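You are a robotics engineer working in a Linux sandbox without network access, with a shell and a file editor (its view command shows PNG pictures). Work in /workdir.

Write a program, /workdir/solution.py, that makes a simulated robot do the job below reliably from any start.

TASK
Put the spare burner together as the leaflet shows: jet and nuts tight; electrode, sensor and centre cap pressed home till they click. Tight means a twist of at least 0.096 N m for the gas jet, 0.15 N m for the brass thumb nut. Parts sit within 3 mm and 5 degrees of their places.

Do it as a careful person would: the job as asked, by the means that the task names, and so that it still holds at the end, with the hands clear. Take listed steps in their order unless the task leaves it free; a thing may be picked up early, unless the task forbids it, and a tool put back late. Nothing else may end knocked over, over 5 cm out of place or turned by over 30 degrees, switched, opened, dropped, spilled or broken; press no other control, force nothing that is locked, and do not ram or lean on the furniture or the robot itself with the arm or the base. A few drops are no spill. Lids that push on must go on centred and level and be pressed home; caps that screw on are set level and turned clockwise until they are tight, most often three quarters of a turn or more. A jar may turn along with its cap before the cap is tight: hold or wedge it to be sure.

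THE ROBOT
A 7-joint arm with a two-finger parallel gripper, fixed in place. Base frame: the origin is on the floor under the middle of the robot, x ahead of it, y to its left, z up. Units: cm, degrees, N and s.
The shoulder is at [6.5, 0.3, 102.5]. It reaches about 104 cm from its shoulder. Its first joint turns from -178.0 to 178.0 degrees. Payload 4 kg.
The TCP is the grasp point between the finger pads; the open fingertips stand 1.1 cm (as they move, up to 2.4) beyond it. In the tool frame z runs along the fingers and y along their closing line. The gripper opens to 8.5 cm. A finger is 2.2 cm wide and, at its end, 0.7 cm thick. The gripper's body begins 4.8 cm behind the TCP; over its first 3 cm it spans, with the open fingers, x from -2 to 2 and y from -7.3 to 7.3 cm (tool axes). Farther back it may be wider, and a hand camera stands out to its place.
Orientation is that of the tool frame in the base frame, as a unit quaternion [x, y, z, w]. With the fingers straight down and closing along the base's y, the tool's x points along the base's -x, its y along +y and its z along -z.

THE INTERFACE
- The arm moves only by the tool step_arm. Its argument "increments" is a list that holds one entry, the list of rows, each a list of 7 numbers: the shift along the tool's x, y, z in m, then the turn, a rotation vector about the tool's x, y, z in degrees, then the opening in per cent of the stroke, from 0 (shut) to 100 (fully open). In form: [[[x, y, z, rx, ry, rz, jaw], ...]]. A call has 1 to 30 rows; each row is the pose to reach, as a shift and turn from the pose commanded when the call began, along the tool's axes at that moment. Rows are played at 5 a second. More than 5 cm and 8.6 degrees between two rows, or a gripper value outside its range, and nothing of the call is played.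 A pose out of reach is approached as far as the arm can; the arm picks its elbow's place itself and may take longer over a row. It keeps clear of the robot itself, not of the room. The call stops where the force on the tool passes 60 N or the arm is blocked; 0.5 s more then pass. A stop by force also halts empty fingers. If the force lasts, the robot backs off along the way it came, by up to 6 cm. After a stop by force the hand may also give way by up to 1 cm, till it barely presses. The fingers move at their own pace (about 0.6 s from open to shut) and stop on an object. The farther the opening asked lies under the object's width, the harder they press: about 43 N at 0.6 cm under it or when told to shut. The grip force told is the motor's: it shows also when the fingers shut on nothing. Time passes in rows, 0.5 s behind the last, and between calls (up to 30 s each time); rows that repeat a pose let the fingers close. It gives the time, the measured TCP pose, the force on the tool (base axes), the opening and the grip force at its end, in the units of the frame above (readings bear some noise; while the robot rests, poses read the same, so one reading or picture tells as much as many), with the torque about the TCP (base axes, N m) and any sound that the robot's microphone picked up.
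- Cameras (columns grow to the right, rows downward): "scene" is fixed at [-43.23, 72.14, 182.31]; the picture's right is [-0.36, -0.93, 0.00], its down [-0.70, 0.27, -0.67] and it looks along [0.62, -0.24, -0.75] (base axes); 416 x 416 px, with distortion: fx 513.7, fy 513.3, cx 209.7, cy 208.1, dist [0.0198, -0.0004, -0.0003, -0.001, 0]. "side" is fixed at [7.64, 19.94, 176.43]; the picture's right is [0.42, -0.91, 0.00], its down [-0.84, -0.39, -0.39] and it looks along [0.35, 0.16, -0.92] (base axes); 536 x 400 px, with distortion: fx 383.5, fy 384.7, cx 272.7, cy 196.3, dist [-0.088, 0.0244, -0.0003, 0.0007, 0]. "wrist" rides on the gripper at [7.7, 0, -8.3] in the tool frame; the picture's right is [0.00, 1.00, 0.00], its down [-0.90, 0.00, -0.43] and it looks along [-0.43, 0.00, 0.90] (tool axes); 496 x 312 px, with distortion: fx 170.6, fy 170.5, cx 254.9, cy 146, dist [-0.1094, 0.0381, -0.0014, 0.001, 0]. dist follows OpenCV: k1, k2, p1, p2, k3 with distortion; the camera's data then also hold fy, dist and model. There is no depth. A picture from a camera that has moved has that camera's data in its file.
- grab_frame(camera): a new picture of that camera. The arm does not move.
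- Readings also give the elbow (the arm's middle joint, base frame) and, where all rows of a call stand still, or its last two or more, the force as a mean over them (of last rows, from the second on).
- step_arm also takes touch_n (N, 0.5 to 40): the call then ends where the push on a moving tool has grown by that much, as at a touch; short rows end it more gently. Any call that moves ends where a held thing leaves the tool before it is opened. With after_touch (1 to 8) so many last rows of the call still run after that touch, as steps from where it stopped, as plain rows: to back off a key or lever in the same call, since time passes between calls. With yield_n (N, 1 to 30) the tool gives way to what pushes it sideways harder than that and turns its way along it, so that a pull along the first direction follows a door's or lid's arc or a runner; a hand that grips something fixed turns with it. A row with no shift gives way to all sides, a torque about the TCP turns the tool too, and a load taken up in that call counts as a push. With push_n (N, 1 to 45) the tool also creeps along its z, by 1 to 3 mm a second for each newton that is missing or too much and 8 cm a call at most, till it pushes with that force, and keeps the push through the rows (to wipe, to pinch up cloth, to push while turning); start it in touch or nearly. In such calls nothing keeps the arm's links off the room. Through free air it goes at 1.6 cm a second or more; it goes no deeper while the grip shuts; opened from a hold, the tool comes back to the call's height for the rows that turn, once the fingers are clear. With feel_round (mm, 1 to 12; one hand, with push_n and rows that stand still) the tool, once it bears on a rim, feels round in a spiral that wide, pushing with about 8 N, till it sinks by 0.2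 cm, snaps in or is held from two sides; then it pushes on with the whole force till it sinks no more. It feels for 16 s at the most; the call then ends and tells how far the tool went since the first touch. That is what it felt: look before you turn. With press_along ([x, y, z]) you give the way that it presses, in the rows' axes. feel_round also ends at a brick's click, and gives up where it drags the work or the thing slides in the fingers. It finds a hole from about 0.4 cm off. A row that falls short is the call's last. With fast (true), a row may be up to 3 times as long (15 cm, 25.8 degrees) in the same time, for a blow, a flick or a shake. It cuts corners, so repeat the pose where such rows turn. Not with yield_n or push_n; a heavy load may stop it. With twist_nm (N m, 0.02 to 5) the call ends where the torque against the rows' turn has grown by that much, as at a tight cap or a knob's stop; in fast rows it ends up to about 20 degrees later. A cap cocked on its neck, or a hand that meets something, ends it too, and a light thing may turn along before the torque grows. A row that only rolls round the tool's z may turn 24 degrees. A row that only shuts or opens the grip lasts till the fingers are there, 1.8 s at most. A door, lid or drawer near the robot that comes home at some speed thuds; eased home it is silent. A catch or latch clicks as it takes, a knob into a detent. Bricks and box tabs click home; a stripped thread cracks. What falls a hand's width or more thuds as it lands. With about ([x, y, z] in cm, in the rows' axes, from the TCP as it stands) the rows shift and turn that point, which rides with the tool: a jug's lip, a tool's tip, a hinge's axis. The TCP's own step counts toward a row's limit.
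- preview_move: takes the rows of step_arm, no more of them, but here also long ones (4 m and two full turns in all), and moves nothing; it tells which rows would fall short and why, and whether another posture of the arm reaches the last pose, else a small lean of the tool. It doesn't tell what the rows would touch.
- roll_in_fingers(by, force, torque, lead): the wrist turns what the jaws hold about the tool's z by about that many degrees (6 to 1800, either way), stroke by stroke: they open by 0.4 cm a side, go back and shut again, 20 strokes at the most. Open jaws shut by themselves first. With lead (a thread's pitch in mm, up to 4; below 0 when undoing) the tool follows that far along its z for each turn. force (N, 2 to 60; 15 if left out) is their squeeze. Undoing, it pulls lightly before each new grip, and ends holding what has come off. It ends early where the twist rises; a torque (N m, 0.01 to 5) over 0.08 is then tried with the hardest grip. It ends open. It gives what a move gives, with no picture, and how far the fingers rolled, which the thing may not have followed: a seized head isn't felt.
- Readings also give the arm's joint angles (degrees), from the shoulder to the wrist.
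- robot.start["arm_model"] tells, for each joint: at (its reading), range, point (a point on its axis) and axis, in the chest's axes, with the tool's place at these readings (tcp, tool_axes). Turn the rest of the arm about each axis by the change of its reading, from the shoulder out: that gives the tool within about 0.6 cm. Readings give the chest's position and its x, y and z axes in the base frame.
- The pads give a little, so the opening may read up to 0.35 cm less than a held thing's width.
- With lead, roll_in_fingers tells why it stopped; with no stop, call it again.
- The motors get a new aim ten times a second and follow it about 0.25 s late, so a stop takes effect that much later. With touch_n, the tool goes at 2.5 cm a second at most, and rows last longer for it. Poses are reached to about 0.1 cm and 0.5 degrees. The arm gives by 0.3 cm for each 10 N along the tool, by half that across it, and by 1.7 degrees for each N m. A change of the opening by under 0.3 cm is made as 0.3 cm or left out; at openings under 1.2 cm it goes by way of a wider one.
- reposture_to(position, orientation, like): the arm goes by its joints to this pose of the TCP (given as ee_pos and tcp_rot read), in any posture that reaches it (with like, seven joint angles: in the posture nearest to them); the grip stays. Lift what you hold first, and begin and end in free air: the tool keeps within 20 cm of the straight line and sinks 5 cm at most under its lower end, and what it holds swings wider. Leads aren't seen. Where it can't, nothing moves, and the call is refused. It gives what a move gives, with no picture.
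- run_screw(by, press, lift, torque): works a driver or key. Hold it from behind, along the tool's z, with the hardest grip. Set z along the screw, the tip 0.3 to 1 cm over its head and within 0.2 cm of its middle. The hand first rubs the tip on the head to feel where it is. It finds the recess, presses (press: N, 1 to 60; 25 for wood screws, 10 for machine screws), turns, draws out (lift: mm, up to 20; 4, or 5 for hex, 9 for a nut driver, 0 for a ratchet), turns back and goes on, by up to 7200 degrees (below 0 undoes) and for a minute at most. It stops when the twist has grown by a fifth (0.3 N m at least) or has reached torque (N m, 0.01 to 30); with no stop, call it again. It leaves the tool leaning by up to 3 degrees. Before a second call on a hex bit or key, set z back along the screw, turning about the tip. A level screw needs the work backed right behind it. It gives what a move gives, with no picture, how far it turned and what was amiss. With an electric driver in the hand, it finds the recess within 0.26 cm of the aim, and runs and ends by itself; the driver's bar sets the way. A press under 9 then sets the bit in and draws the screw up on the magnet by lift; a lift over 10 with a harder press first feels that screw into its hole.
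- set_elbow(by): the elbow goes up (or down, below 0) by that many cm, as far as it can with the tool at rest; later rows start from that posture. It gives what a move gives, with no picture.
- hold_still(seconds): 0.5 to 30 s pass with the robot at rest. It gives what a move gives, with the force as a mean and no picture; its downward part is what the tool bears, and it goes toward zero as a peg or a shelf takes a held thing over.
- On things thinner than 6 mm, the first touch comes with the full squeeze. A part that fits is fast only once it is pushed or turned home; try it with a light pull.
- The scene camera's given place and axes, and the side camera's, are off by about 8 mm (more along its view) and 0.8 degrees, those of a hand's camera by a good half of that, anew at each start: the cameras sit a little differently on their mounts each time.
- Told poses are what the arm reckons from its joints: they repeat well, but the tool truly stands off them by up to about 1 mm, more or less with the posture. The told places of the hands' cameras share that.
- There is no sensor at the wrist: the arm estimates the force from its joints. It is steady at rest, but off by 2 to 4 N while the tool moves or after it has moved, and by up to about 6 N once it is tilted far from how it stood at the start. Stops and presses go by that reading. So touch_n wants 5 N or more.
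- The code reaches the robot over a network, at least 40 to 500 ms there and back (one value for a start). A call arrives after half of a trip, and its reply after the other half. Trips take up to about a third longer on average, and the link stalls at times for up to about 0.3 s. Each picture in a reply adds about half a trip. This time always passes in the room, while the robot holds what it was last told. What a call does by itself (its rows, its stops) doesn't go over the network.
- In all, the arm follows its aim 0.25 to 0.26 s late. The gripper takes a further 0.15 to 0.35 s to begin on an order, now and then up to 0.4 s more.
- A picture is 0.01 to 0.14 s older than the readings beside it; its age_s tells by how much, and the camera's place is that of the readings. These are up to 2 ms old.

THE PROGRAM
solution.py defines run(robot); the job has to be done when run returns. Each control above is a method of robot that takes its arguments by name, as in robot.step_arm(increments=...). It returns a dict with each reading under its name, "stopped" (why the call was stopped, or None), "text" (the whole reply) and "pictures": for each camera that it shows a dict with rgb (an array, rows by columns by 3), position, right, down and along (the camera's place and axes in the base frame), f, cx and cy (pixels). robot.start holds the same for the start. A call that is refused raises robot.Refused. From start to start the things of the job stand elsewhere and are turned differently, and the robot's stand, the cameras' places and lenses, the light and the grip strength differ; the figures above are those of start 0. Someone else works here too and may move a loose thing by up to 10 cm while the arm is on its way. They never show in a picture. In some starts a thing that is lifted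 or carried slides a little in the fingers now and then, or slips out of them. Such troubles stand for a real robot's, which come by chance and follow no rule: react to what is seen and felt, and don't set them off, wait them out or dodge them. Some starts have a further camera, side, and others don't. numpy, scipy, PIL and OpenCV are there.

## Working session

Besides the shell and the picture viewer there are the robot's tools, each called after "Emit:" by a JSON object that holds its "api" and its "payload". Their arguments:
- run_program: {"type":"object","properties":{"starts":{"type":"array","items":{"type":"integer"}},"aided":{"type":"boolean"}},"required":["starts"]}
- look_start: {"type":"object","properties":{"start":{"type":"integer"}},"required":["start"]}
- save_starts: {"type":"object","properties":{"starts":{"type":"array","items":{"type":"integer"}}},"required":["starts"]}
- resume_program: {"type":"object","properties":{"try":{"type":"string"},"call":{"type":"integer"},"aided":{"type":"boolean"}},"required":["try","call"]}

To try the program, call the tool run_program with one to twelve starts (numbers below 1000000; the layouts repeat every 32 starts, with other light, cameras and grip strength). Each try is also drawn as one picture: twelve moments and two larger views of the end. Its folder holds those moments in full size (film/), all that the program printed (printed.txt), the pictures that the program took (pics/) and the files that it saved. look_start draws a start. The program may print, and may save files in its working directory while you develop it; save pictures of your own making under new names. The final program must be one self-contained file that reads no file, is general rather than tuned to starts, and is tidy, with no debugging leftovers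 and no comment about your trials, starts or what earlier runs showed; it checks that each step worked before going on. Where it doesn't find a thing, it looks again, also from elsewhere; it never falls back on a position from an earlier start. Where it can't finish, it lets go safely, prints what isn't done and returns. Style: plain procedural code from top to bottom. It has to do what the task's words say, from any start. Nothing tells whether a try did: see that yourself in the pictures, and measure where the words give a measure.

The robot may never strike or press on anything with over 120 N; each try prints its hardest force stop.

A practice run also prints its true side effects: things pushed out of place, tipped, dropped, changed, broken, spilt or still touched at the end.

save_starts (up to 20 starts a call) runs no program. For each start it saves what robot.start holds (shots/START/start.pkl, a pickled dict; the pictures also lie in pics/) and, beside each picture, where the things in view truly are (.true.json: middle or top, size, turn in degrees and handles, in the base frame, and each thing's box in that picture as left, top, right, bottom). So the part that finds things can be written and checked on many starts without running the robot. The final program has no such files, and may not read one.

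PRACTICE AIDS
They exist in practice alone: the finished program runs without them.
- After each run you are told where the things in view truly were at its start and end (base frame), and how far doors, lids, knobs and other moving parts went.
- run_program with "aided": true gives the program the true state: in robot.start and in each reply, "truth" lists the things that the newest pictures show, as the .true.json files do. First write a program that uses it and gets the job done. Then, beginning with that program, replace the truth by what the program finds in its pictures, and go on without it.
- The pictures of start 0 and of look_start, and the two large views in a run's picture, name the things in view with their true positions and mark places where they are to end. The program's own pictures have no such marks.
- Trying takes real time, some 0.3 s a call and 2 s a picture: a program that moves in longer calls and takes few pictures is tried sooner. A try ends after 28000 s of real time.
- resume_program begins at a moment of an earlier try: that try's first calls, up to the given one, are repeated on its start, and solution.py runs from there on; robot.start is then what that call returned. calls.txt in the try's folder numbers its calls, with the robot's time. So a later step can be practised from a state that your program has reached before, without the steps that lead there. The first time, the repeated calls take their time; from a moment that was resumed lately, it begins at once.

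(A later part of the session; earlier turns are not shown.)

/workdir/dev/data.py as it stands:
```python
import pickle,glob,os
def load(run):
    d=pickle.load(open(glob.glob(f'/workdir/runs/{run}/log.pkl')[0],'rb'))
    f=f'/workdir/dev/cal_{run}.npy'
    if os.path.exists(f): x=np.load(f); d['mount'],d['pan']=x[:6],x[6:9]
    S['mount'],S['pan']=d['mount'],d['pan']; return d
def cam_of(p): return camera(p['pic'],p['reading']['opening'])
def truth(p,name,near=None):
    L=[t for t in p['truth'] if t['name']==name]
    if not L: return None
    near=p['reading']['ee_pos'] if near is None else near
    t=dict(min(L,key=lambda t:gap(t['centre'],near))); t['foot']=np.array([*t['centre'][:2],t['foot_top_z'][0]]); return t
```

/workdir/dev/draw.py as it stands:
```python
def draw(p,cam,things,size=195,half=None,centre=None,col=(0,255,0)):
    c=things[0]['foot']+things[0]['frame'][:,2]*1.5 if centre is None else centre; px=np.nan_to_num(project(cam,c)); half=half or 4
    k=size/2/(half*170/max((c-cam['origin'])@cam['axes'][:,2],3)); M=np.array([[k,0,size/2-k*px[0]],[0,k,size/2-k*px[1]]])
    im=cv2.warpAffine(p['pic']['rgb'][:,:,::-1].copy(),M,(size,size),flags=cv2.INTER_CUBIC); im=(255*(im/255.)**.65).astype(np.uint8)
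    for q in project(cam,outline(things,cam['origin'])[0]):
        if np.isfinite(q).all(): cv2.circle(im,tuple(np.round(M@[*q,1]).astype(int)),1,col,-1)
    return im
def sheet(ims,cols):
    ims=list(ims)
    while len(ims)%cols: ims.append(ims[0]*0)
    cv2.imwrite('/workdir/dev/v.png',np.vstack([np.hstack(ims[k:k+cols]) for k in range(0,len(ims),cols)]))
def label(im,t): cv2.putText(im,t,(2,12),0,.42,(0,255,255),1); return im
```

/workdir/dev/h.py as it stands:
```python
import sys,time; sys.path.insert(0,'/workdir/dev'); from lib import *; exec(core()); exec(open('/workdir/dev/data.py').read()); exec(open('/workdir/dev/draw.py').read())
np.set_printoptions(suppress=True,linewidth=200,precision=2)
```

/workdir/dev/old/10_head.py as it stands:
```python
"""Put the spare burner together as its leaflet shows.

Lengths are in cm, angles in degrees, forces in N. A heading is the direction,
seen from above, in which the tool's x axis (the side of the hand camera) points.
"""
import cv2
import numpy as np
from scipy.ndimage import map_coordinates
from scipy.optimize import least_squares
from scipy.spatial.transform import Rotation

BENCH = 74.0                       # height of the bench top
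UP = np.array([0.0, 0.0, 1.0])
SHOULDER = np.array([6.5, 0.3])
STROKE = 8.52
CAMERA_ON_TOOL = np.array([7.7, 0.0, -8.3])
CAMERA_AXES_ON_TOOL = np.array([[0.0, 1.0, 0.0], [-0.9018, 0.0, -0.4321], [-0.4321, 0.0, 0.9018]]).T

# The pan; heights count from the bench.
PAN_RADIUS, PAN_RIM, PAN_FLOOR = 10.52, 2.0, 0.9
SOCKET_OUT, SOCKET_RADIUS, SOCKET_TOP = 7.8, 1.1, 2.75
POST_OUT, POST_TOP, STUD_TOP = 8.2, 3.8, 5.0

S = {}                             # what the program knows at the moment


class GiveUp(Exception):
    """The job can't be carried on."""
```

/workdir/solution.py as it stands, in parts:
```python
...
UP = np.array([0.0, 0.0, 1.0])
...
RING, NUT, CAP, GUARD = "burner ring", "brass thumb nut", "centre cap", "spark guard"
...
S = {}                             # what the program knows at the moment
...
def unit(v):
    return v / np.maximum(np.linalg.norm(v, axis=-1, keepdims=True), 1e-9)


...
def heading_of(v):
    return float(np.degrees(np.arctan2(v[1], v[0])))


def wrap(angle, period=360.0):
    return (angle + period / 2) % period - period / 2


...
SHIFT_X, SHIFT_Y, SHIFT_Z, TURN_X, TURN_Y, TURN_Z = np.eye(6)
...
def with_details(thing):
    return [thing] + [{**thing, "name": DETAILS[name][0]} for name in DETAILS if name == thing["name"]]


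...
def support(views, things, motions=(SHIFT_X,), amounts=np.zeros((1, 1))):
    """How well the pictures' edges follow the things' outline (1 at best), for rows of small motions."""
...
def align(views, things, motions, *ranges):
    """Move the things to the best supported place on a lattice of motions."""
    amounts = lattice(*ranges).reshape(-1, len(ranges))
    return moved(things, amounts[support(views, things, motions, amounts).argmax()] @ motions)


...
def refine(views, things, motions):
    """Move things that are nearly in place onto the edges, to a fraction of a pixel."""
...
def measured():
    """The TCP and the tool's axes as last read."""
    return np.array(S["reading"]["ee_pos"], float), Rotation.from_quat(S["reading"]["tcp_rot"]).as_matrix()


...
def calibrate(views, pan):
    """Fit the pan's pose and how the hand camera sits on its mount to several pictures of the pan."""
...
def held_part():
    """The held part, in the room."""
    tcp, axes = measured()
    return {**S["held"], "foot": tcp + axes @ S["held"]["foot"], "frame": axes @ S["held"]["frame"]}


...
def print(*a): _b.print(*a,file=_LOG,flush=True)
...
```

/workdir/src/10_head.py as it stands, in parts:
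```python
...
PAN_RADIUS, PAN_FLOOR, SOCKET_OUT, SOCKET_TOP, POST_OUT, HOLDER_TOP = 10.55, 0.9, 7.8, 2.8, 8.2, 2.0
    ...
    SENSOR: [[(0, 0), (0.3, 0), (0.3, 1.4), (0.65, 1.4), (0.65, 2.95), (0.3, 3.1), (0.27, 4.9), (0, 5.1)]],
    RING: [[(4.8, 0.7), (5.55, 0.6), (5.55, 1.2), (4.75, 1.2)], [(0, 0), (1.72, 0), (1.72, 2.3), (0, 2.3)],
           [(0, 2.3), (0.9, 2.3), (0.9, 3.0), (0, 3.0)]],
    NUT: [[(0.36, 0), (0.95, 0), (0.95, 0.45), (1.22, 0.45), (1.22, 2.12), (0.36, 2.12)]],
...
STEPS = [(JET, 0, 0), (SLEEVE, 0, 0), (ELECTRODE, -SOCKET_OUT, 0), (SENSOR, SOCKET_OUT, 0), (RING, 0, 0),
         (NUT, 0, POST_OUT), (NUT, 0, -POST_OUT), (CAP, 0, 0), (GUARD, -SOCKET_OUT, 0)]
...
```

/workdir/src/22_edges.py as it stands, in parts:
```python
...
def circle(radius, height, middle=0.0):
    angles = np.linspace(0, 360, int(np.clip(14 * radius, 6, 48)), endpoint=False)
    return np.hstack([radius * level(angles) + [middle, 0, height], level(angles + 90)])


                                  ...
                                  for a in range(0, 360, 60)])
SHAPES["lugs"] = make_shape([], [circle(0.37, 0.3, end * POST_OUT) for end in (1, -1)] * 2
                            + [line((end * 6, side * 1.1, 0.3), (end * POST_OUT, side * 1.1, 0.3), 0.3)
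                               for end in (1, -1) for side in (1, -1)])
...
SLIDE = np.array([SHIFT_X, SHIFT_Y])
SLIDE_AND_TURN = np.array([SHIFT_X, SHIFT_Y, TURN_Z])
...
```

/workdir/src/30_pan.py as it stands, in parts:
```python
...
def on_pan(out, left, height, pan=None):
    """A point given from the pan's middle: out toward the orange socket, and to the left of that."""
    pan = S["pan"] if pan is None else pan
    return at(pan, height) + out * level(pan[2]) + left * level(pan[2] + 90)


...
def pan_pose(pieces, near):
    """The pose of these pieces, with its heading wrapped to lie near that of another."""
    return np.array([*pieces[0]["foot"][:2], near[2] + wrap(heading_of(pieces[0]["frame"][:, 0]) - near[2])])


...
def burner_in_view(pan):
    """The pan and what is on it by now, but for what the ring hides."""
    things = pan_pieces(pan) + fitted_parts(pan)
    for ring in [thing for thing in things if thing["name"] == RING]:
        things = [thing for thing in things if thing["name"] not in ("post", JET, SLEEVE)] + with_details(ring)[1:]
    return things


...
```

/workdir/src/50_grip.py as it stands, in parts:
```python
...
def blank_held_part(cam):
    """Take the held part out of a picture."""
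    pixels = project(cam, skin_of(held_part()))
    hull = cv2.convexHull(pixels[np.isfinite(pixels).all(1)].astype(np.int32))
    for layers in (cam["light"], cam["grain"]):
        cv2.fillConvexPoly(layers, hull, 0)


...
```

View /workdir/dev/v.png

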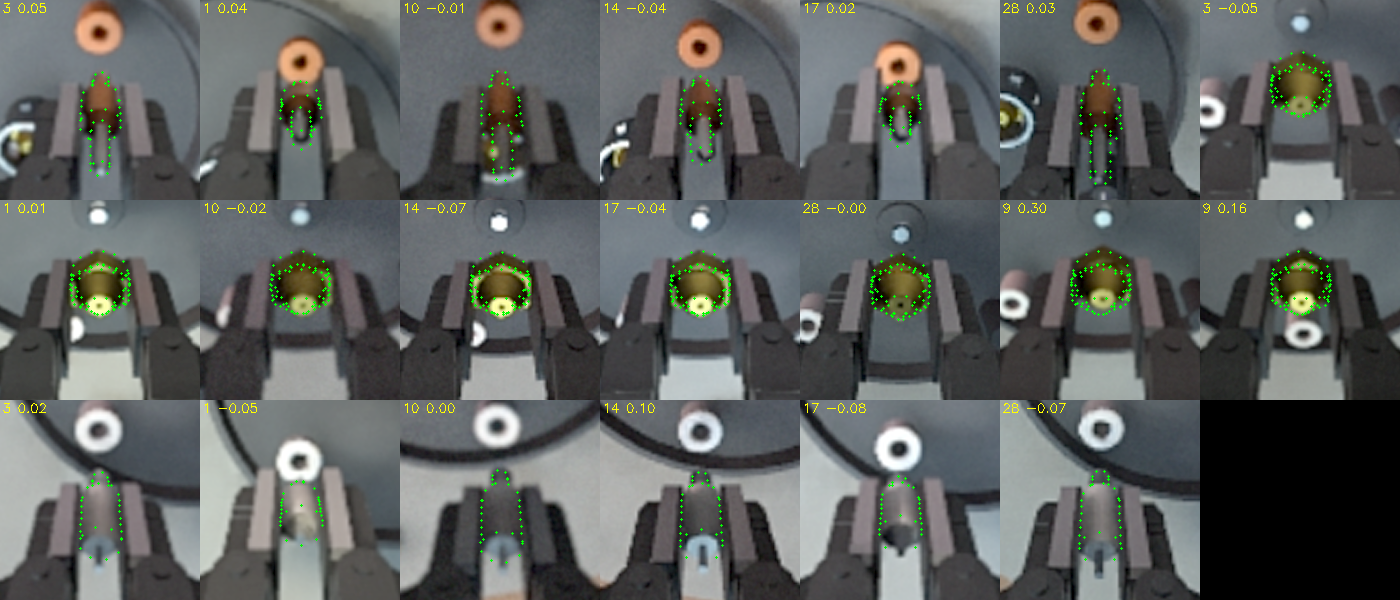

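```bash
cd /workdir && grep -l 'feel_round\|yield_n\|push_n=' runs/*/solution.py | head; grep -h 'feel_round\|push_n=' runs/0{04,05,06,07,08,09,10,11,12,13,14}*/solution.py | sort | uniq -c | cut -c1-220; cat > dev/t.py <<'EOF'
exec(open('/workdir/dev/h.py').read())
ims=[]
for run in sorted(os.listdir('runs')):
    if run[:3] not in('017','018'): continue
    d=load(run); P=d['pics']; S['done']=[]
    T=[t for p in P[:8] for t in p['truth'] if t['name']=='burner pan'][0]; true=np.array([*T['centre'][:2],T['yaw']+90])
    S['mount']=np.zeros(6); calibrate([cam_of(P[i]) for i in [2,3,4,6,7,11,12]],true); np.save(f'dev/cal_{run}.npy',np.append(S['mount'],S['pan'])); mount,pan=S['mount'],S['pan']; bias=pan-true
    for i,p in enumerate(P):
        if p['tag'].startswith('put_on') and p['state']['held']['name']==RING:
            S.update(p['state']); S['mount']=mount; S['reading']=p['reading']; cam=cam_of(p); th=held_part(); t=truth(p,RING)
            M=np.array([SHIFT_X,SHIFT_Y,SHIFT_Z,TURN_Z]); things=with_details(th)
            f=align([cam],things,np.array([SHIFT_Z,TURN_Z]),(1.,.1),(6,.5)); f=refine([cam],f,M); f6=refine([cam],f,np.eye(6))
            ax=measured()[1][:,0]*[1,1,0]; B=np.array([unit(ax),np.cross(UP,unit(ax)),UP]); tf=t['foot']+[*bias[:2],0]
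            print(run,'pred',B@(th['foot']-tf),f"{wrap(heading_of(th['frame'][:,0])-t['yaw'],180):.1f}",' fit',B@(f[0]['foot']-tf),f"{wrap(heading_of(f[0]['frame'][:,0])-t['yaw'],180):.1f}",' fit6',B@(f6[0]['foot']-tf),f"{wrap(heading_of(f6[0]['frame'][:,0])-t['yaw'],180):.1f}",np.degrees(B@f6[0]['frame'][:,2])[:2].round(1),t['tilt'],f"{support([cam],f)[0]:.2f}")
            if run[9:] in('28','31','14'): ims.append(draw(p,cam,f,size=350,half=10))
sheet(ims,4)
EOF
python3 dev/t.py
```

```text
runs/011_start3/solution.py
runs/012_start3/solution.py
runs/013_start3/solution.py
runs/014_start3/solution.py
      2             a.step([[0,0,0,0,0,0,a.jaw]]*5,push_n=f); show(a,f'push {f}'); print(truth(a,name))
      2         a.step([[0,0,0,0,0,0,a.jaw]]*4,push_n=f); show(a,f'push {f}'); print(truth(a,name))
017_start3 pred [0.   0.01 0.1 ] -0.3  fit [ 0.04 -0.04  0.17] 0.2  fit6 [ 0.03 -0.04  0.15] 0.0 [0.4 0.2] 0 0.73
018_start1 pred [ 0.   -0.03  0.03] 0.3  fit [-0.06  0.02  0.14] -0.0  fit6 [-0.03  0.02  0.14] -0.0 [-1.3  0. ] 0 0.68
018_start10 pred [-0.03  0.06  0.03] 0.4  fit [0.05 0.02 0.19] 0.3  fit6 [0.04 0.02 0.16] 0.2 [1.4 0.1] 0 0.67
018_start13 pred [-0.05  0.09 -0.01] -0.5  fit [-0.03  0.01  0.15] -0.2  fit6 [-0.01  0.    0.16] -0.3 [-0.5 -0.1] 0 0.70
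018_start14 pred [-0.15  0.06  0.51] -1.4  fit [-0.06  0.03  0.17] 0.0  fit6 [-0.06  0.03  0.17] 0.1 [ 0.4 -0.3] 0 0.72
018_start15 pred [0.08 0.   0.03] 0.0  fit [-0.    0.01  0.15] 0.6  fit6 [0.01 0.02 0.15] 0.4 [-1.1 -0.6] 1 0.71
018_start16 pred [ 0.09 -0.06  0.03] 0.3  fit [-0.03 -0.04  0.2 ] 0.4  fit6 [-0.02 -0.03  0.19] 0.4 [-0.2 -0.3] 0 0.68
018_start17 pred [0.07 0.06 0.1 ] 0.2  fit [0.02 0.05 0.18] 0.3  fit6 [0.03 0.05 0.19] 0.2 [-0.  -0.5] 1 0.71
018_start18 pred [-0.    0.01  0.03] -0.4  fit [ 0.06 -0.04  0.22] 0.2  fit6 [ 0.07 -0.04  0.22] 0.3 [-0.4  0.3] 0 0.70
018_start19 pred [ 0.03 -0.02  0.07] 0.1  fit [ 0.1  -0.01  0.2 ] 0.0  fit6 [ 0.11 -0.01  0.2 ] 0.0 [-1.2 -0.3] 0 0.74
018_start28 pred [ 0.05 -0.03  0.27] -3.1  fit [0.06 0.02 0.14] 0.2  fit6 [0.07 0.02 0.14] 0.3 [-1.1 -0. ] 0 0.70
018_start28 pred [0.1  0.   0.03] -1.2  fit [0.07 0.05 0.14] -0.6  fit6 [0.08 0.04 0.15] -0.4 [-0.3  0.2] 0 0.71
018_start31 pred [ 0.07 -0.06  0.09] 2.5  fit [ 0.   -0.01  0.19] 0.2  fit6 [-0.02 -0.01  0.16] 0.2 [1.6 0.1] 0 0.69
```

View /workdir/dev/v.png

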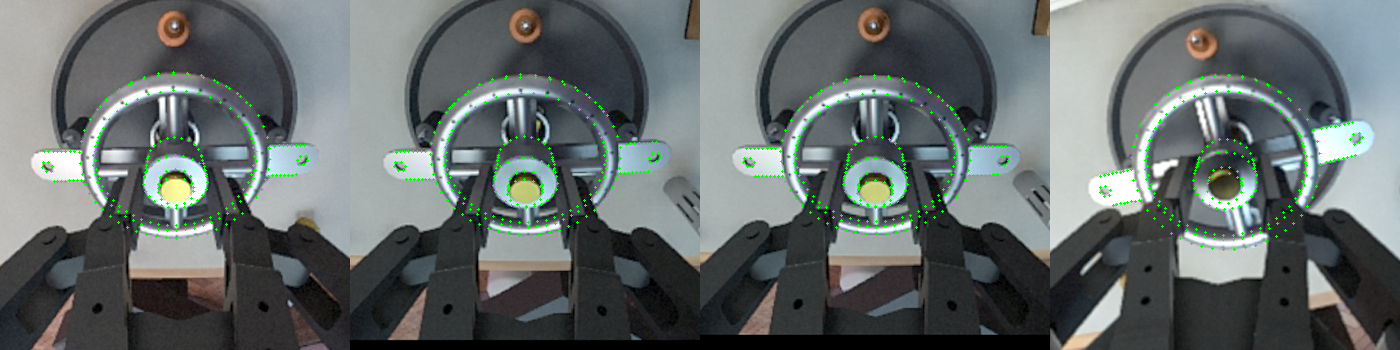

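```bash
cd /workdir && python3 - <<'EOF'
p='src/10_head.py'; s=open(p).read()
s=s.replace('''    RING: [[(4.8, 0.7), (5.55, 0.6), (5.55, 1.2), (4.75, 1.2)], [(0, 0), (1.72, 0), (1.72, 2.3), (0, 2.3)],
           [(0, 2.3), (0.9, 2.3), (0.9, 3.0), (0, 3.0)]],''','''    RING: [[(4.8, 0.8), (5.55, 0.7), (5.55, 1.32), (4.75, 1.32)], [(0, 0), (1.72, 0), (1.72, 2.42), (0, 2.42)],
           [(0, 2.42), (0.9, 2.42), (0.9, 3.1), (0, 3.1)]],''')
open(p,'w').write(s)
p='src/22_edges.py'; s=open(p).read()
s=s.replace('circle(0.37, 0.3, end','circle(0.37, 0.42, end').replace('side * 1.1, 0.3), (end * POST_OUT, side * 1.1, 0.3), 0.3)','side * 1.1, 0.42), (end * POST_OUT, side * 1.1, 0.42), 0.3)')
open(p,'w').write(s)
EOF
cat > dev/t.py <<'EOF'
exec(open('/workdir/dev/h.py').read())
E={}
for run in sorted(os.listdir('runs')):
    if run[:3] not in('017','018'): continue
    d=load(run); P=d['pics']; mount,pan=d['mount'],d['pan']
    for i,p in enumerate(P):
        if p['tag'].startswith('put_on'):
            S.update(p['state']); S['mount'],S['pan']=mount,pan; S['reading']=p['reading']; cam=cam_of(p); th=held_part(); n=th['name']; t=truth(p,n); T=truth(p,'burner pan')
            if not t or not T: continue
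            step=STEPS[len(S['done'])]; tp=np.array([*T['centre'][:2],round((T['yaw']+90)/45)*45]); blank_held_part(cam)
            f=refine([cam],align([cam],burner_in_view(pan),SLIDE_AND_TURN,(.8,.1),(.8,.1),(3,.5)),SLIDE_AND_TURN); loc=pan_pose(f,pan)
            f2=refine([cam],burner_in_view(pan),SLIDE); loc2=pan_pose(f2,pan)
            ax=unit(measured()[1][:,0]*[1,1,0]); B=np.array([ax,np.cross(UP,ax)])
            rel=(t['foot']-on_pan(*step[1:],0,tp))
            E.setdefault(n,[]).append([*(B@((th['foot']-on_pan(*step[1:],0,pan))-rel)),*(B@((th['foot']-on_pan(*step[1:],0,loc))-rel)),*(B@((th['foot']-on_pan(*step[1:],0,loc2))-rel)),wrap(loc[2]-tp[2]),support([cam],f)[0]])
np.set_printoptions(precision=3)
for n in E: a=np.array(E[n]); print(n.ljust(16),len(a),'mean',a.mean(0),'sd',a.std(0),'min support',a[:,-1].min().round(2))
a=np.vstack(list(E.values())); print('rms',np.sqrt((a**2).mean(0)),'avg',np.sqrt((((a[:,:2]+a[:,2:4])/2)**2).mean(0)))
EOF
python3 dev/t.py
```

```text
gas jet          15 mean [ 0.013 -0.014  0.031  0.003  0.026  0.001  0.088  0.677] sd [0.098 0.057 0.036 0.062 0.048 0.061 0.068 0.017] min support 0.63
air sleeve       13 mean [-0.03  -0.017 -0.02  -0.025 -0.02  -0.025  0.089  0.663] sd [0.057 0.055 0.06  0.056 0.06  0.056 0.103 0.036] min support 0.59
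spark electrode  13 mean [-0.022 -0.028  0.005 -0.042  0.001 -0.045  0.059  0.665] sd [0.062 0.054 0.07  0.076 0.066 0.073 0.099 0.046] min support 0.57
flame sensor     12 mean [-0.021 -0.012 -0.028 -0.014 -0.019 -0.008  0.1    0.579] sd [0.054 0.068 0.053 0.086 0.054 0.09  0.111 0.079] min support 0.44
burner ring      13 mean [ 0.012 -0.003  0.019  0.01   0.02   0.005  0.145  0.742] sd [0.066 0.053 0.076 0.054 0.076 0.052 0.174 0.036] min support 0.67
brass thumb nut  25 mean [-0.019 -0.01  -0.038 -0.022 -0.036 -0.024  0.061  0.542] sd [0.05  0.061 0.07  0.109 0.056 0.091 0.296 0.043] min support 0.49
centre cap       11 mean [-0.052  0.026 -0.028  0.04  -0.032  0.037  0.119  0.544] sd [0.071 0.061 0.05  0.085 0.049 0.086 0.326 0.034] min support 0.5
spark guard      11 mean [-0.036 -0.006  0.029 -0.013  0.013 -0.019  0.063  0.537] sd [0.113 0.049 0.101 0.088 0.099 0.071 0.238 0.024] min support 0.5
rms [0.077 0.06  0.072 0.086 0.068 0.08  0.227 0.62 ] avg [0.069 0.07 ]
```

```bash
cd /workdir && ls src dev runs | head -100 && wc -l src/* && cat src/10_head.py src/20_cam.py src/22_edges.py
```

```text
dev:
R.pkl
ba.py
base.py
build.py
cal1.py
cal3.npy
cal_016_start0.npy
cal_016_start1.npy
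cal_016_start10.npy
cal_016_start11.npy
cal_016_start12.npy
cal_016_start2.npy
cal_016_start4.npy
cal_016_start5.npy
cal_016_start6.npy
cal_016_start7.npy
cal_016_start8.npy
cal_016_start9.npy
cal_017_start2.npy
cal_017_start3.npy
cal_018_start1.npy
cal_018_start10.npy
cal_018_start13.npy
cal_018_start14.npy
cal_018_start15.npy
cal_018_start16.npy
cal_018_start17.npy
cal_018_start18.npy
cal_018_start19.npy
cal_018_start28.npy
cal_018_start31.npy
cal_018_start9.npy
data.py
draw.py
geo.py
h.py
layouts.pkl
lib.py
m_scene0.png
m_scene1.png
m_side0.png
m_side1.png
main_aided.py
main_data.py
mont.py
old
p.sh
prof.py
rh.py
s.py
sheet.py
t.py
t2.py
t3.py
t_cal.py
t_pan.py
tr.py
v.png
vol.npz
wrap.py
zoom.py

runs:
002_start1
004_start3
005_start3
006_start3
007_start3
008_start3
009_start3
010_start3
011_start3
012_start3
013_start3
014_start3
015_start0
015_start5
016_start0
016_start1
016_start10
016_start11
016_start12
016_start2
016_start4
016_start5
016_start6
016_start7
016_start8
016_start9
017_start2
017_start3
018_start1
018_start10
018_start13
018_start14
018_start15
018_start16
018_start17
018_start18
   80 src/10_head.py
  127 src/20_cam.py
  160 src/22_edges.py
  187 src/25_arm.py
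  166 src/30_pan.py
  121 src/40_parts.py
  212 src/50_grip.py
  173 src/60_fit.py
   19 src/90_run.py
 1245 total
"""Put the spare burner together as its leaflet shows.

The hand camera measures the pan and the parts by matching their shapes to the edges in its
pictures. Each part is then picked up, set on its place, made fast and looked at once more.

Lengths are in cm, angles in degrees, forces in N. Heights count from the bench top. A heading is
the direction, seen from above, in which the tool's x axis (the side of the hand camera) points.
"""
import cv2
import numpy as np
from scipy.ndimage import map_coordinates
from scipy.optimize import least_squares
from scipy.spatial.transform import Rotation

BENCH = 74.0
UP = np.array([0.0, 0.0, 1.0])
SHOULDER = np.array([6.5, 0.3, 102.5])
UPPER_ARM, FOREARM, WRIST_TO_TCP = 42.1, 31.4, 31.0
STROKE = 8.52
CAMERA_ON_TOOL = np.array([7.7, 0.0, -8.3])
CAMERA_AXES_ON_TOOL = np.array([[0.0, 1.0, 0.0], [-0.9018, 0.0, -0.4321], [-0.4321, 0.0, 0.9018]]).T

PAN_RADIUS, PAN_FLOOR, SOCKET_OUT, SOCKET_TOP, POST_OUT, HOLDER_TOP = 10.55, 0.9, 7.8, 2.8, 8.2, 2.0

JET, SLEEVE, ELECTRODE, SENSOR = "gas jet", "air sleeve", "spark electrode", "flame sensor"
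RING, NUT, CAP, GUARD = "burner ring", "brass thumb nut", "centre cap", "spark guard"
PROBES = (ELECTRODE, SENSOR)

# Half sections of the round things as (radius, height): out along the foot, then up the outside.
SECTIONS = {
    JET: [[(0.45, 0), (1.1, 0), (1.1, 0.9), (0.93, 0.95), (0.4, 1.8), (0, 1.8)]],
    SLEEVE: [[(1.6, 0), (1.9, 0), (1.9, 2.8), (1.62, 2.8)]],
    ELECTRODE: [[(0, 0), (0.3, 0), (0.3, 1.4), (0.65, 1.4), (0.62, 3.85), (0.1, 4.0), (0.1, 4.9), (0, 4.9)]],
    SENSOR: [[(0, 0), (0.3, 0), (0.3, 1.4), (0.65, 1.4), (0.65, 2.95), (0.3, 3.1), (0.27, 4.9), (0, 5.1)]],
    RING: [[(4.8, 0.8), (5.55, 0.7), (5.55, 1.32), (4.75, 1.32)], [(0, 0), (1.72, 0), (1.72, 2.42), (0, 2.42)],
           [(0, 2.42), (0.9, 2.42), (0.9, 3.1), (0, 3.1)]],
    NUT: [[(0.36, 0), (0.95, 0), (0.95, 0.45), (1.22, 0.45), (1.22, 2.12), (0.36, 2.12)]],
    CAP: [[(0, 0), (2.42, 0), (2.42, 0.9), (0, 1.4)]],
    GUARD: [[(0, 0), (1.42, 0), (1.39, 6.1), (0, 6.2)]],
    "pan": [[(0, 0), (10.52, 0), (10.55, 2.1), (10.14, 2.1), (9.85, 0.95), (0, 0.95)],
            [(0, 0.95), (1.52, 0.95), (1.43, 1.5), (0, 1.5)], [(0, 1.5), (0.4, 1.5), (0.4, 2.4), (0, 2.4)]],
    "socket": [[(0.42, 0.9), (1.09, 0.9), (1.09, 2.8), (0.42, 2.8)]],
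    "post": [[(0, 0.9), (0.87, 0.9), (0.79, 3.73), (0, 3.73)], [(0, 3.73), (0.23, 3.73), (0.23, 5.0), (0, 5.0)]],
}

# width: between the fingers. grip: the fingertips' height over the foot. entry, meet, seat: the foot's
# height where it strikes when it is off centre, where it comes to rest when it is on, and when it is home.
# lead, torque: for screwing. shoulder: where a push fit can be pressed from above.
PARTS = {
    JET: dict(width=2.15, grip=0.2, entry=2.4, meet=1.98, seat=1.5, lead=1.5, torque=0.2),
    SLEEVE: dict(width=3.75, grip=1.2, entry=1.5, meet=0.92, seat=0.92),
    ELECTRODE: dict(width=1.3, grip=1.85, entry=2.8, meet=1.62, seat=1.55, shoulder=4.0),
    SENSOR: dict(width=1.3, grip=1.85, entry=2.8, meet=1.62, seat=1.55, shoulder=3.1),
    RING: dict(width=3.6, grip=1.5, entry=5.0, meet=3.76, seat=3.76),
    NUT: dict(width=2.4, grip=1.1, entry=5.0, meet=4.74, seat=4.1, lead=1.0, torque=0.28),
    CAP: dict(width=4.8, grip=0.25, entry=6.85, meet=6.38, seat=6.2, shoulder=1.4),
    GUARD: dict(width=2.9, grip=4.5, entry=2.8, meet=0.9, seat=0.9),
}

# For each part a ring on it (radius, height), and the bounds of the colour seen there. A colour is the
# logarithm of red over green, of green over blue, and of the brightness, all against the pan's floor.
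BRASS = ([-0.05, 0.45, -0.7], [0.35, 1.5, 1.5])
COLOURS = {
    JET: (0.6, 0.9, BRASS), NUT: (0.75, 1.5, BRASS), RING: (0.4, 2.8, BRASS),
    SLEEVE: (1.2, 1.5, ([-0.25, -0.25, -0.6], [0.35, 0.4, 1.2])),
    GUARD: (0.8, 4.0, ([-0.25, -0.25, -0.4], [0.25, 0.3, 1.5])),
    CAP: (1.5, 1.0, ([-0.2, -0.2, -0.7], [0.15, 0.15, 0.4])),
    ELECTRODE: (0.2, 2.7, ([-0.2, -0.15, 0.55], [0.2, 0.2, 2.0])),
    SENSOR: (0.3, 2.2, ([0.4, 0.3, -0.8], [1.1, 1.2, 0.6])),
}

# The leaflet's steps: a part and its place, out toward the orange socket and to the left of that.
STEPS = [(JET, 0, 0), (SLEEVE, 0, 0), (ELECTRODE, -SOCKET_OUT, 0), (SENSOR, SOCKET_OUT, 0), (RING, 0, 0),
         (NUT, 0, POST_OUT), (NUT, 0, -POST_OUT), (CAP, 0, 0), (GUARD, -SOCKET_OUT, 0)]

S = {}                             # what the program knows at the moment


class GiveUp(Exception):
    """The job can't be carried on."""


# ---------------------------------------------------------------- geometry and cameras

def unit(v):
    return v / np.maximum(np.linalg.norm(v, axis=-1, keepdims=True), 1e-9)


def level(angle):
    """The level unit vector with this heading."""
    a = np.radians(angle)
    return np.stack([np.cos(a), np.sin(a), np.zeros_like(a)], -1)


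def heading_of(v):
    return float(np.degrees(np.arctan2(v[1], v[0])))


def wrap(angle, period=360.0):
    return (angle + period / 2) % period - period / 2


def at(place, height):
    """The point at this height over the bench, straight over or under place."""
    return np.array([place[0], place[1], BENCH + height])


def gap(a, b):
    """Distance seen from above."""
    return float(np.hypot(a[0] - b[0], a[1] - b[1]))


def turn(vector):
    return Rotation.from_rotvec(vector, degrees=True).as_matrix()


def fingertip(opening):
    """How far the fingertips stand beyond the TCP at this opening."""
    return float(np.sqrt(5.7 ** 2 - (opening / 2 - 0.55) ** 2) - 3.23)


def camera(picture, opening=None):
    """A picture with its lens and pose. The opening is given for the hand camera alone."""
    left, _, right = np.linalg.svd(np.column_stack([picture["right"], picture["down"], picture["along"]]))
    rgb = cv2.GaussianBlur(picture["rgb"].astype(np.float32), (0, 0), 0.6)
    cam = {"told": (np.array(picture["position"], float), left @ right),
           "lens": np.array([[picture["f"], 0, picture["cx"]],
                             [0, picture.get("fy", picture["f"]), picture["cy"]], [0, 0, 1]], float),
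           "dist": np.array(picture.get("dist", np.zeros(5)), float)}
    cam["origin"], cam["axes"] = cam["told"]
    free = np.ones(rgb.shape[:2], np.float32)
    if opening is not None:
        cam["tool"] = cam["axes"] @ CAMERA_AXES_ON_TOOL.T
        cam["tcp"] = cam["origin"] - cam["tool"] @ CAMERA_ON_TOOL
        remount(cam, S["mount"])
        free = clear_of_hand(cam, free.shape, opening)
    # Both maps end with a layer that tells where the room is seen. The first holds the colours'
    # logarithms, the second the edges' directions as the cosine and sine of twice their angle.
    light = np.log(rgb + 15)
    dx, dy = cv2.Sobel(light, -1, 1, 0) / 8, cv2.Sobel(light, -1, 0, 1) / 8
    scale = free / ((dx * dx + dy * dy).sum(2) + 0.08 ** 2)
    cam["light"] = np.dstack([light, free])
    cam["grain"] = np.dstack([(dx * dx - dy * dy).sum(2) * scale, 2 * (dx * dy).sum(2) * scale, free])
    return cam


def remount(cam, mount):
    """Correct the told pose by how the camera truly sits: a shift and a turn in its own axes."""
    origin, axes = cam["told"]
    cam["origin"], cam["axes"] = origin + axes @ mount[:3], axes @ turn(mount[3:6])


def project(cam, points):
    """Pixels of points; those far outside the field of view come out as NaN."""
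    q = (points - cam["origin"]) @ cam["axes"]
    depth = np.where(q[..., 2] > 0.5, q[..., 2], np.nan)
    x, y = q[..., 0] / depth, q[..., 1] / depth
    r = x * x + y * y
    k1, k2, p1, p2, k3 = cam["dist"]
    scale = np.where(r < 4.0, 1 + r * (k1 + r * (k2 + r * k3)), np.nan)
    lens = cam["lens"]
    return np.stack([lens[0, 0] * (x * scale + 2 * p1 * x * y + p2 * (r + 2 * x * x)) + lens[0, 2],
                     lens[1, 1] * (y * scale + 2 * p2 * x * y + p1 * (r + 2 * y * y)) + lens[1, 2]], -1)


def hand_boxes(opening):
    """Boxes that hold the gripper, as lower and upper corners in the tool frame."""
    tip, inner = fingertip(opening), opening / 2
    boxes = [([-2.1, -4.0, -9.0], [2.1, 4.0, -4.7]), ([-3.9, -4.0, -12.0], [3.9, 4.0, -6.2])]
    for low, high in (([-1.15, inner - 0.05, tip - 3.9], [1.15, inner + 0.8, tip + 0.05]),
                      ([-1.5, inner + 0.2, tip - 4.6], [1.5, inner + 1.7, tip - 3.3]),
                      ([-2.0, min(inner, 0.6 + 0.35 * inner), -8.0], [2.0, inner + 2.6, tip - 5.0]),
                      ([-1.5, inner + 0.5, -8.0], [1.5, max(inner + 3.3, 6.2), tip - 4.8])):
        boxes += [(low, high), ([low[0], -high[1], low[2]], [high[0], -low[1], high[2]])]
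    return np.array(boxes)


def clear_of_hand(cam, shape, opening):
    """The mask of the hand camera's pixels that the gripper doesn't cover."""
    pixels = np.stack(np.meshgrid(np.arange(0.5, shape[1], 2), np.arange(0.5, shape[0], 2)), -1)
    flat = cv2.undistortPoints(pixels.reshape(-1, 1, 2), cam["lens"], cam["dist"]).reshape(-1, 2)
    rays = np.column_stack([flat, np.ones(len(flat))]) @ cam["axes"].T @ cam["tool"] + 1e-9
    eye = (cam["origin"] - cam["tcp"]) @ cam["tool"]
    covered = np.zeros(len(rays), bool)
    for low, high in hand_boxes(opening):
        a, b = (low - eye) / rays, (high - eye) / rays
        covered |= np.maximum(np.minimum(a, b).max(1), 0) < np.maximum(a, b).min(1)
    free = cv2.resize((~covered).reshape(pixels.shape[:2]).astype(np.float32), shape[::-1],
                      interpolation=cv2.INTER_NEAREST)
    return cv2.erode(free, np.ones((3, 3), np.uint8))


def sample(layers, pixels):
    """A map's values at a two-dimensional array of pixels; zero off the picture."""
    return cv2.remap(layers, np.nan_to_num(pixels, nan=-9.0).astype(np.float32), None, cv2.INTER_LINEAR)


def colours(cam, points):
    """The colours' logarithms at a two-dimensional array of points, and which of these are seen."""
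    values = sample(cam["light"], project(cam, points))
    return values[..., :3], values[..., 3] > 0.99


def lattice(*ranges):
    """All combinations of values; each range gives the reach to both sides of zero, and the step."""
    values = [np.arange(-round(reach / step), round(reach / step) + 1) * step for reach, step in ranges]
    return np.stack(np.meshgrid(*values, indexing="ij"), -1)


# ---------------------------------------------------------------- shapes and their outlines
# A thing has a name, a foot (the middle of its underside), a frame whose z is its axis, and a
# floor: the height under which it can't be seen. Edges are rows of a point and a direction.

def upright(name, foot, yaw=0.0, floor=-1.0):
    return {"name": name, "foot": np.array(foot, float), "frame": turn(yaw * UP), "floor": floor}


def circle(radius, height, middle=0.0):
    angles = np.linspace(0, 360, int(np.clip(14 * radius, 6, 48)), endpoint=False)
    return np.hstack([radius * level(angles) + [middle, 0, height], level(angles + 90)])


def line(start, end, spacing=0.4):
    start, end = np.array(start, float), np.array(end, float)
    count = int(np.linalg.norm(end - start) / spacing) + 1
    points = start + (np.arange(count)[:, None] + 0.5) / count * (end - start)
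    return np.hstack([points, np.tile(unit(end - start), (count, 1))])


def make_shape(sections, edges=()):
    """The rims, the flanks' points and a map of the solid for a body of revolution."""
    edges, flanks, solid = list(edges), [np.zeros((0, 6))], np.zeros((150, 240), np.uint8)
    for section in sections:
        cv2.fillPoly(solid, [np.round(20 * np.array(section) + [0, 4]).astype(np.int32)], 1)
        edges += [circle(radius, height) for radius, height in section if radius > 0.2]
        flanks += [line((a[0], 0, a[1]), (b[0], 0, b[1])) for a, b in zip(section, section[1:])
                   if b[1] - a[1] > 0.5 and b[0] > 0.2]
    edges, flanks = np.vstack(edges), np.vstack(flanks)
    skin = np.vstack([edges] + [circle(radius, height) for radius, _, height in flanks[::2, :3]])[:, :3]
    return {"edges": edges, "flanks": flanks, "solid": cv2.erode(solid, np.ones((3, 3))), "skin": skin,
            "radius": skin[:, 0].max(), "height": max([0] + [h for section in sections for _, h in section])}


SHAPES = {name: make_shape(sections) for name, sections in SECTIONS.items()}
SHAPES["flats"] = make_shape([], [line(1.21 * level(a - 30.0) + 0.95 * UP, 1.21 * level(a + 30.0) + 0.95 * UP, 0.25)
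                                  for a in range(0, 360, 60)])
SHAPES["lugs"] = make_shape([], [circle(0.37, 0.42, end * POST_OUT) for end in (1, -1)] * 2
                            + [line((end * 6, side * 1.1, 0.42), (end * POST_OUT, side * 1.1, 0.42), 0.3)
                               for end in (1, -1) for side in (1, -1)])
DETAILS = {JET: ("flats", 60), RING: ("lugs", 180)}      # what shows a part's turn, and its period


def middle_of(thing):
    return thing["foot"] + thing["frame"][:, 2] * SHAPES[thing["name"]]["height"] / 2


def skin_of(thing):
    """Points all over a thing."""
    names = [thing["name"]] + ["lugs"] * (thing["name"] == RING)
    return thing["foot"] + np.vstack([SHAPES[name]["skin"] for name in names]) @ thing["frame"].T


def outline(things, eye):
    """The points and directions of the edges that the things show to an eye."""
    found = []
    for thing in things:
        shape, view = SHAPES[thing["name"]], (eye - thing["foot"]) @ thing["frame"]
        flanks = shape["flanks"][shape["flanks"][:, 0] < 0.75 * np.hypot(*view[:2])]
        edges = [shape["edges"]]
        for side in (1, -1):
            out = level(heading_of(view) + side * np.degrees(np.arccos(flanks[:, 0] / np.hypot(*view[:2]))))
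            edges.append(np.hstack([flanks[:, 0:1] * out + flanks[:, 2:3] * UP,
                                    flanks[:, 3:4] * out + flanks[:, 5:6] * UP]))
        points, directions = np.hsplit(np.vstack(edges), 2)
        way = points[:, None] + unit(view - points)[:, None] * np.geomspace(0.15, 7, 14)[:, None]
        hidden = sample(shape["solid"], 20 * np.dstack([np.hypot(way[..., 0], way[..., 1]), way[..., 2]]) + [0, 4])
        points, directions = thing["foot"] + points @ thing["frame"].T, directions @ thing["frame"].T
        found.append(np.hstack([points, directions])[~hidden.any(1) & (points[:, 2] > BENCH + thing["floor"] - 0.1)])
    return np.hsplit(np.vstack(found), 2)


# ---------------------------------------------------------------- matching outlines to pictures
# A motion is a shift and a turn (a rotation vector about the first thing's foot), six numbers.

SHIFT_X, SHIFT_Y, SHIFT_Z, TURN_X, TURN_Y, TURN_Z = np.eye(6)
SLIDE = np.array([SHIFT_X, SHIFT_Y])
SLIDE_AND_TURN = np.array([SHIFT_X, SHIFT_Y, TURN_Z])


def displaced(points, motion, pivot):
    return pivot + motion[:3] + (points - pivot) @ turn(motion[3:]).T


def moved(things, motion):
    return [{**thing, "foot": displaced(thing["foot"], motion, things[0]["foot"]),
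             "frame": turn(motion[3:]) @ thing["frame"]} for thing in things]


def with_details(thing):
    return [thing] + [{**thing, "name": DETAILS[name][0]} for name in DETAILS if name == thing["name"]]


def edge_normals(cam, points, directions):
    pixels = project(cam, points)
    along = np.nan_to_num(unit(project(cam, points + 0.02 * directions) - pixels))
    return pixels, np.column_stack([-along[:, 1], along[:, 0]])


def support(views, things, motions=(SHIFT_X,), amounts=np.zeros((1, 1))):
    """How well the pictures' edges follow the things' outline (1 at best), for rows of small motions."""
    total, count = np.zeros(len(amounts)), 12.0
    for cam in views:
        points, directions = outline(things, cam["origin"])
        if len(points) == 0:
            continue
        pixels, normals = edge_normals(cam, points, directions)
        slopes = [(project(cam, displaced(points, 0.1 * m, things[0]["foot"])) - pixels).ravel() * 10 for m in motions]
        grain = sample(cam["grain"], pixels + (amounts @ slopes).reshape(len(amounts), -1, 2))
        total += grain[..., 0] @ (normals[:, 0] ** 2 - normals[:, 1] ** 2) + grain[..., 1] @ (2 * normals.prod(1))
        count += grain[..., 2].sum(1)
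    return total / count


def align(views, things, motions, *ranges):
    """Move the things to the best supported place on a lattice of motions."""
    amounts = lattice(*ranges).reshape(-1, len(ranges))
    return moved(things, amounts[support(views, things, motions, amounts).argmax()] @ motions)


def find_edges(cam, things, span):
    """Search up to span pixels across the outline for the picture's edges.

    Returns the outline's points, the edges' pixels, their normals and how much each is to be trusted.
    """
    points, directions = outline(things, cam["origin"])
    pixels, normals = edge_normals(cam, points, directions)
    steps = np.arange(-span - 1, span + 1.01, 0.25)
    across = np.nan_to_num(pixels[:, None] + normals[:, None] * steps[:, None], nan=-9.0)
    layers = np.stack([map_coordinates(cam["light"][..., c], [across[..., 1], across[..., 0]], order=1)
                       for c in range(4)], -1)
    colour = np.exp(layers[..., :3])
    strength, steps = np.linalg.norm(colour[:, 4:] - colour[:, :-4], axis=2), steps[2:-2]
    peak = np.zeros(strength.shape, bool)
    peak[:, 2:-2] = (strength[:, 2:-2] >= strength[:, 1:-3]) & (strength[:, 2:-2] > strength[:, 3:-1])
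    merit = np.sqrt(strength) * peak * np.exp(-0.5 * (steps / (0.8 * span)) ** 2)
    k, i = np.clip(merit.argmax(1), 2, len(steps) - 3), np.arange(len(pixels))
    before, top, after = strength[i, k - 2], strength[i, k], strength[i, k + 2]
    offset = steps[k] + 0.25 * np.clip((before - after) / np.minimum(before - 2 * top + after, -1e-6), -1, 1)
    trust = np.clip((top - 3) / 8, 0, 1) * peak[i, k] * (layers[..., 3].min(1) > 0.99)
    return points, np.nan_to_num(pixels + normals * offset[:, None]), normals, trust


def edge_misses(cam, edges, motion, pivot):
    """How far across their edges the moved points lie, in pixels, weighted by trust."""
    points, pixels, normals, trust = edges
    return np.nan_to_num(((project(cam, displaced(points, motion, pivot)) - pixels) * normals).sum(1)) * trust


def refine(views, things, motions):
    """Move things that are nearly in place onto the edges, to a fraction of a pixel."""
    for span in (2.0, 1.25):
        found = [(cam, find_edges(cam, things, span)) for cam in views]
        fit = least_squares(lambda x: np.concatenate([0.3 * x] + [edge_misses(cam, edges, x @ motions, things[0]["foot"])
                                                                  for cam, edges in found]),
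                            np.zeros(len(motions)), loss="soft_l1", f_scale=0.3, max_nfev=15)
        things = moved(things, fit.x @ motions)
    return things
```

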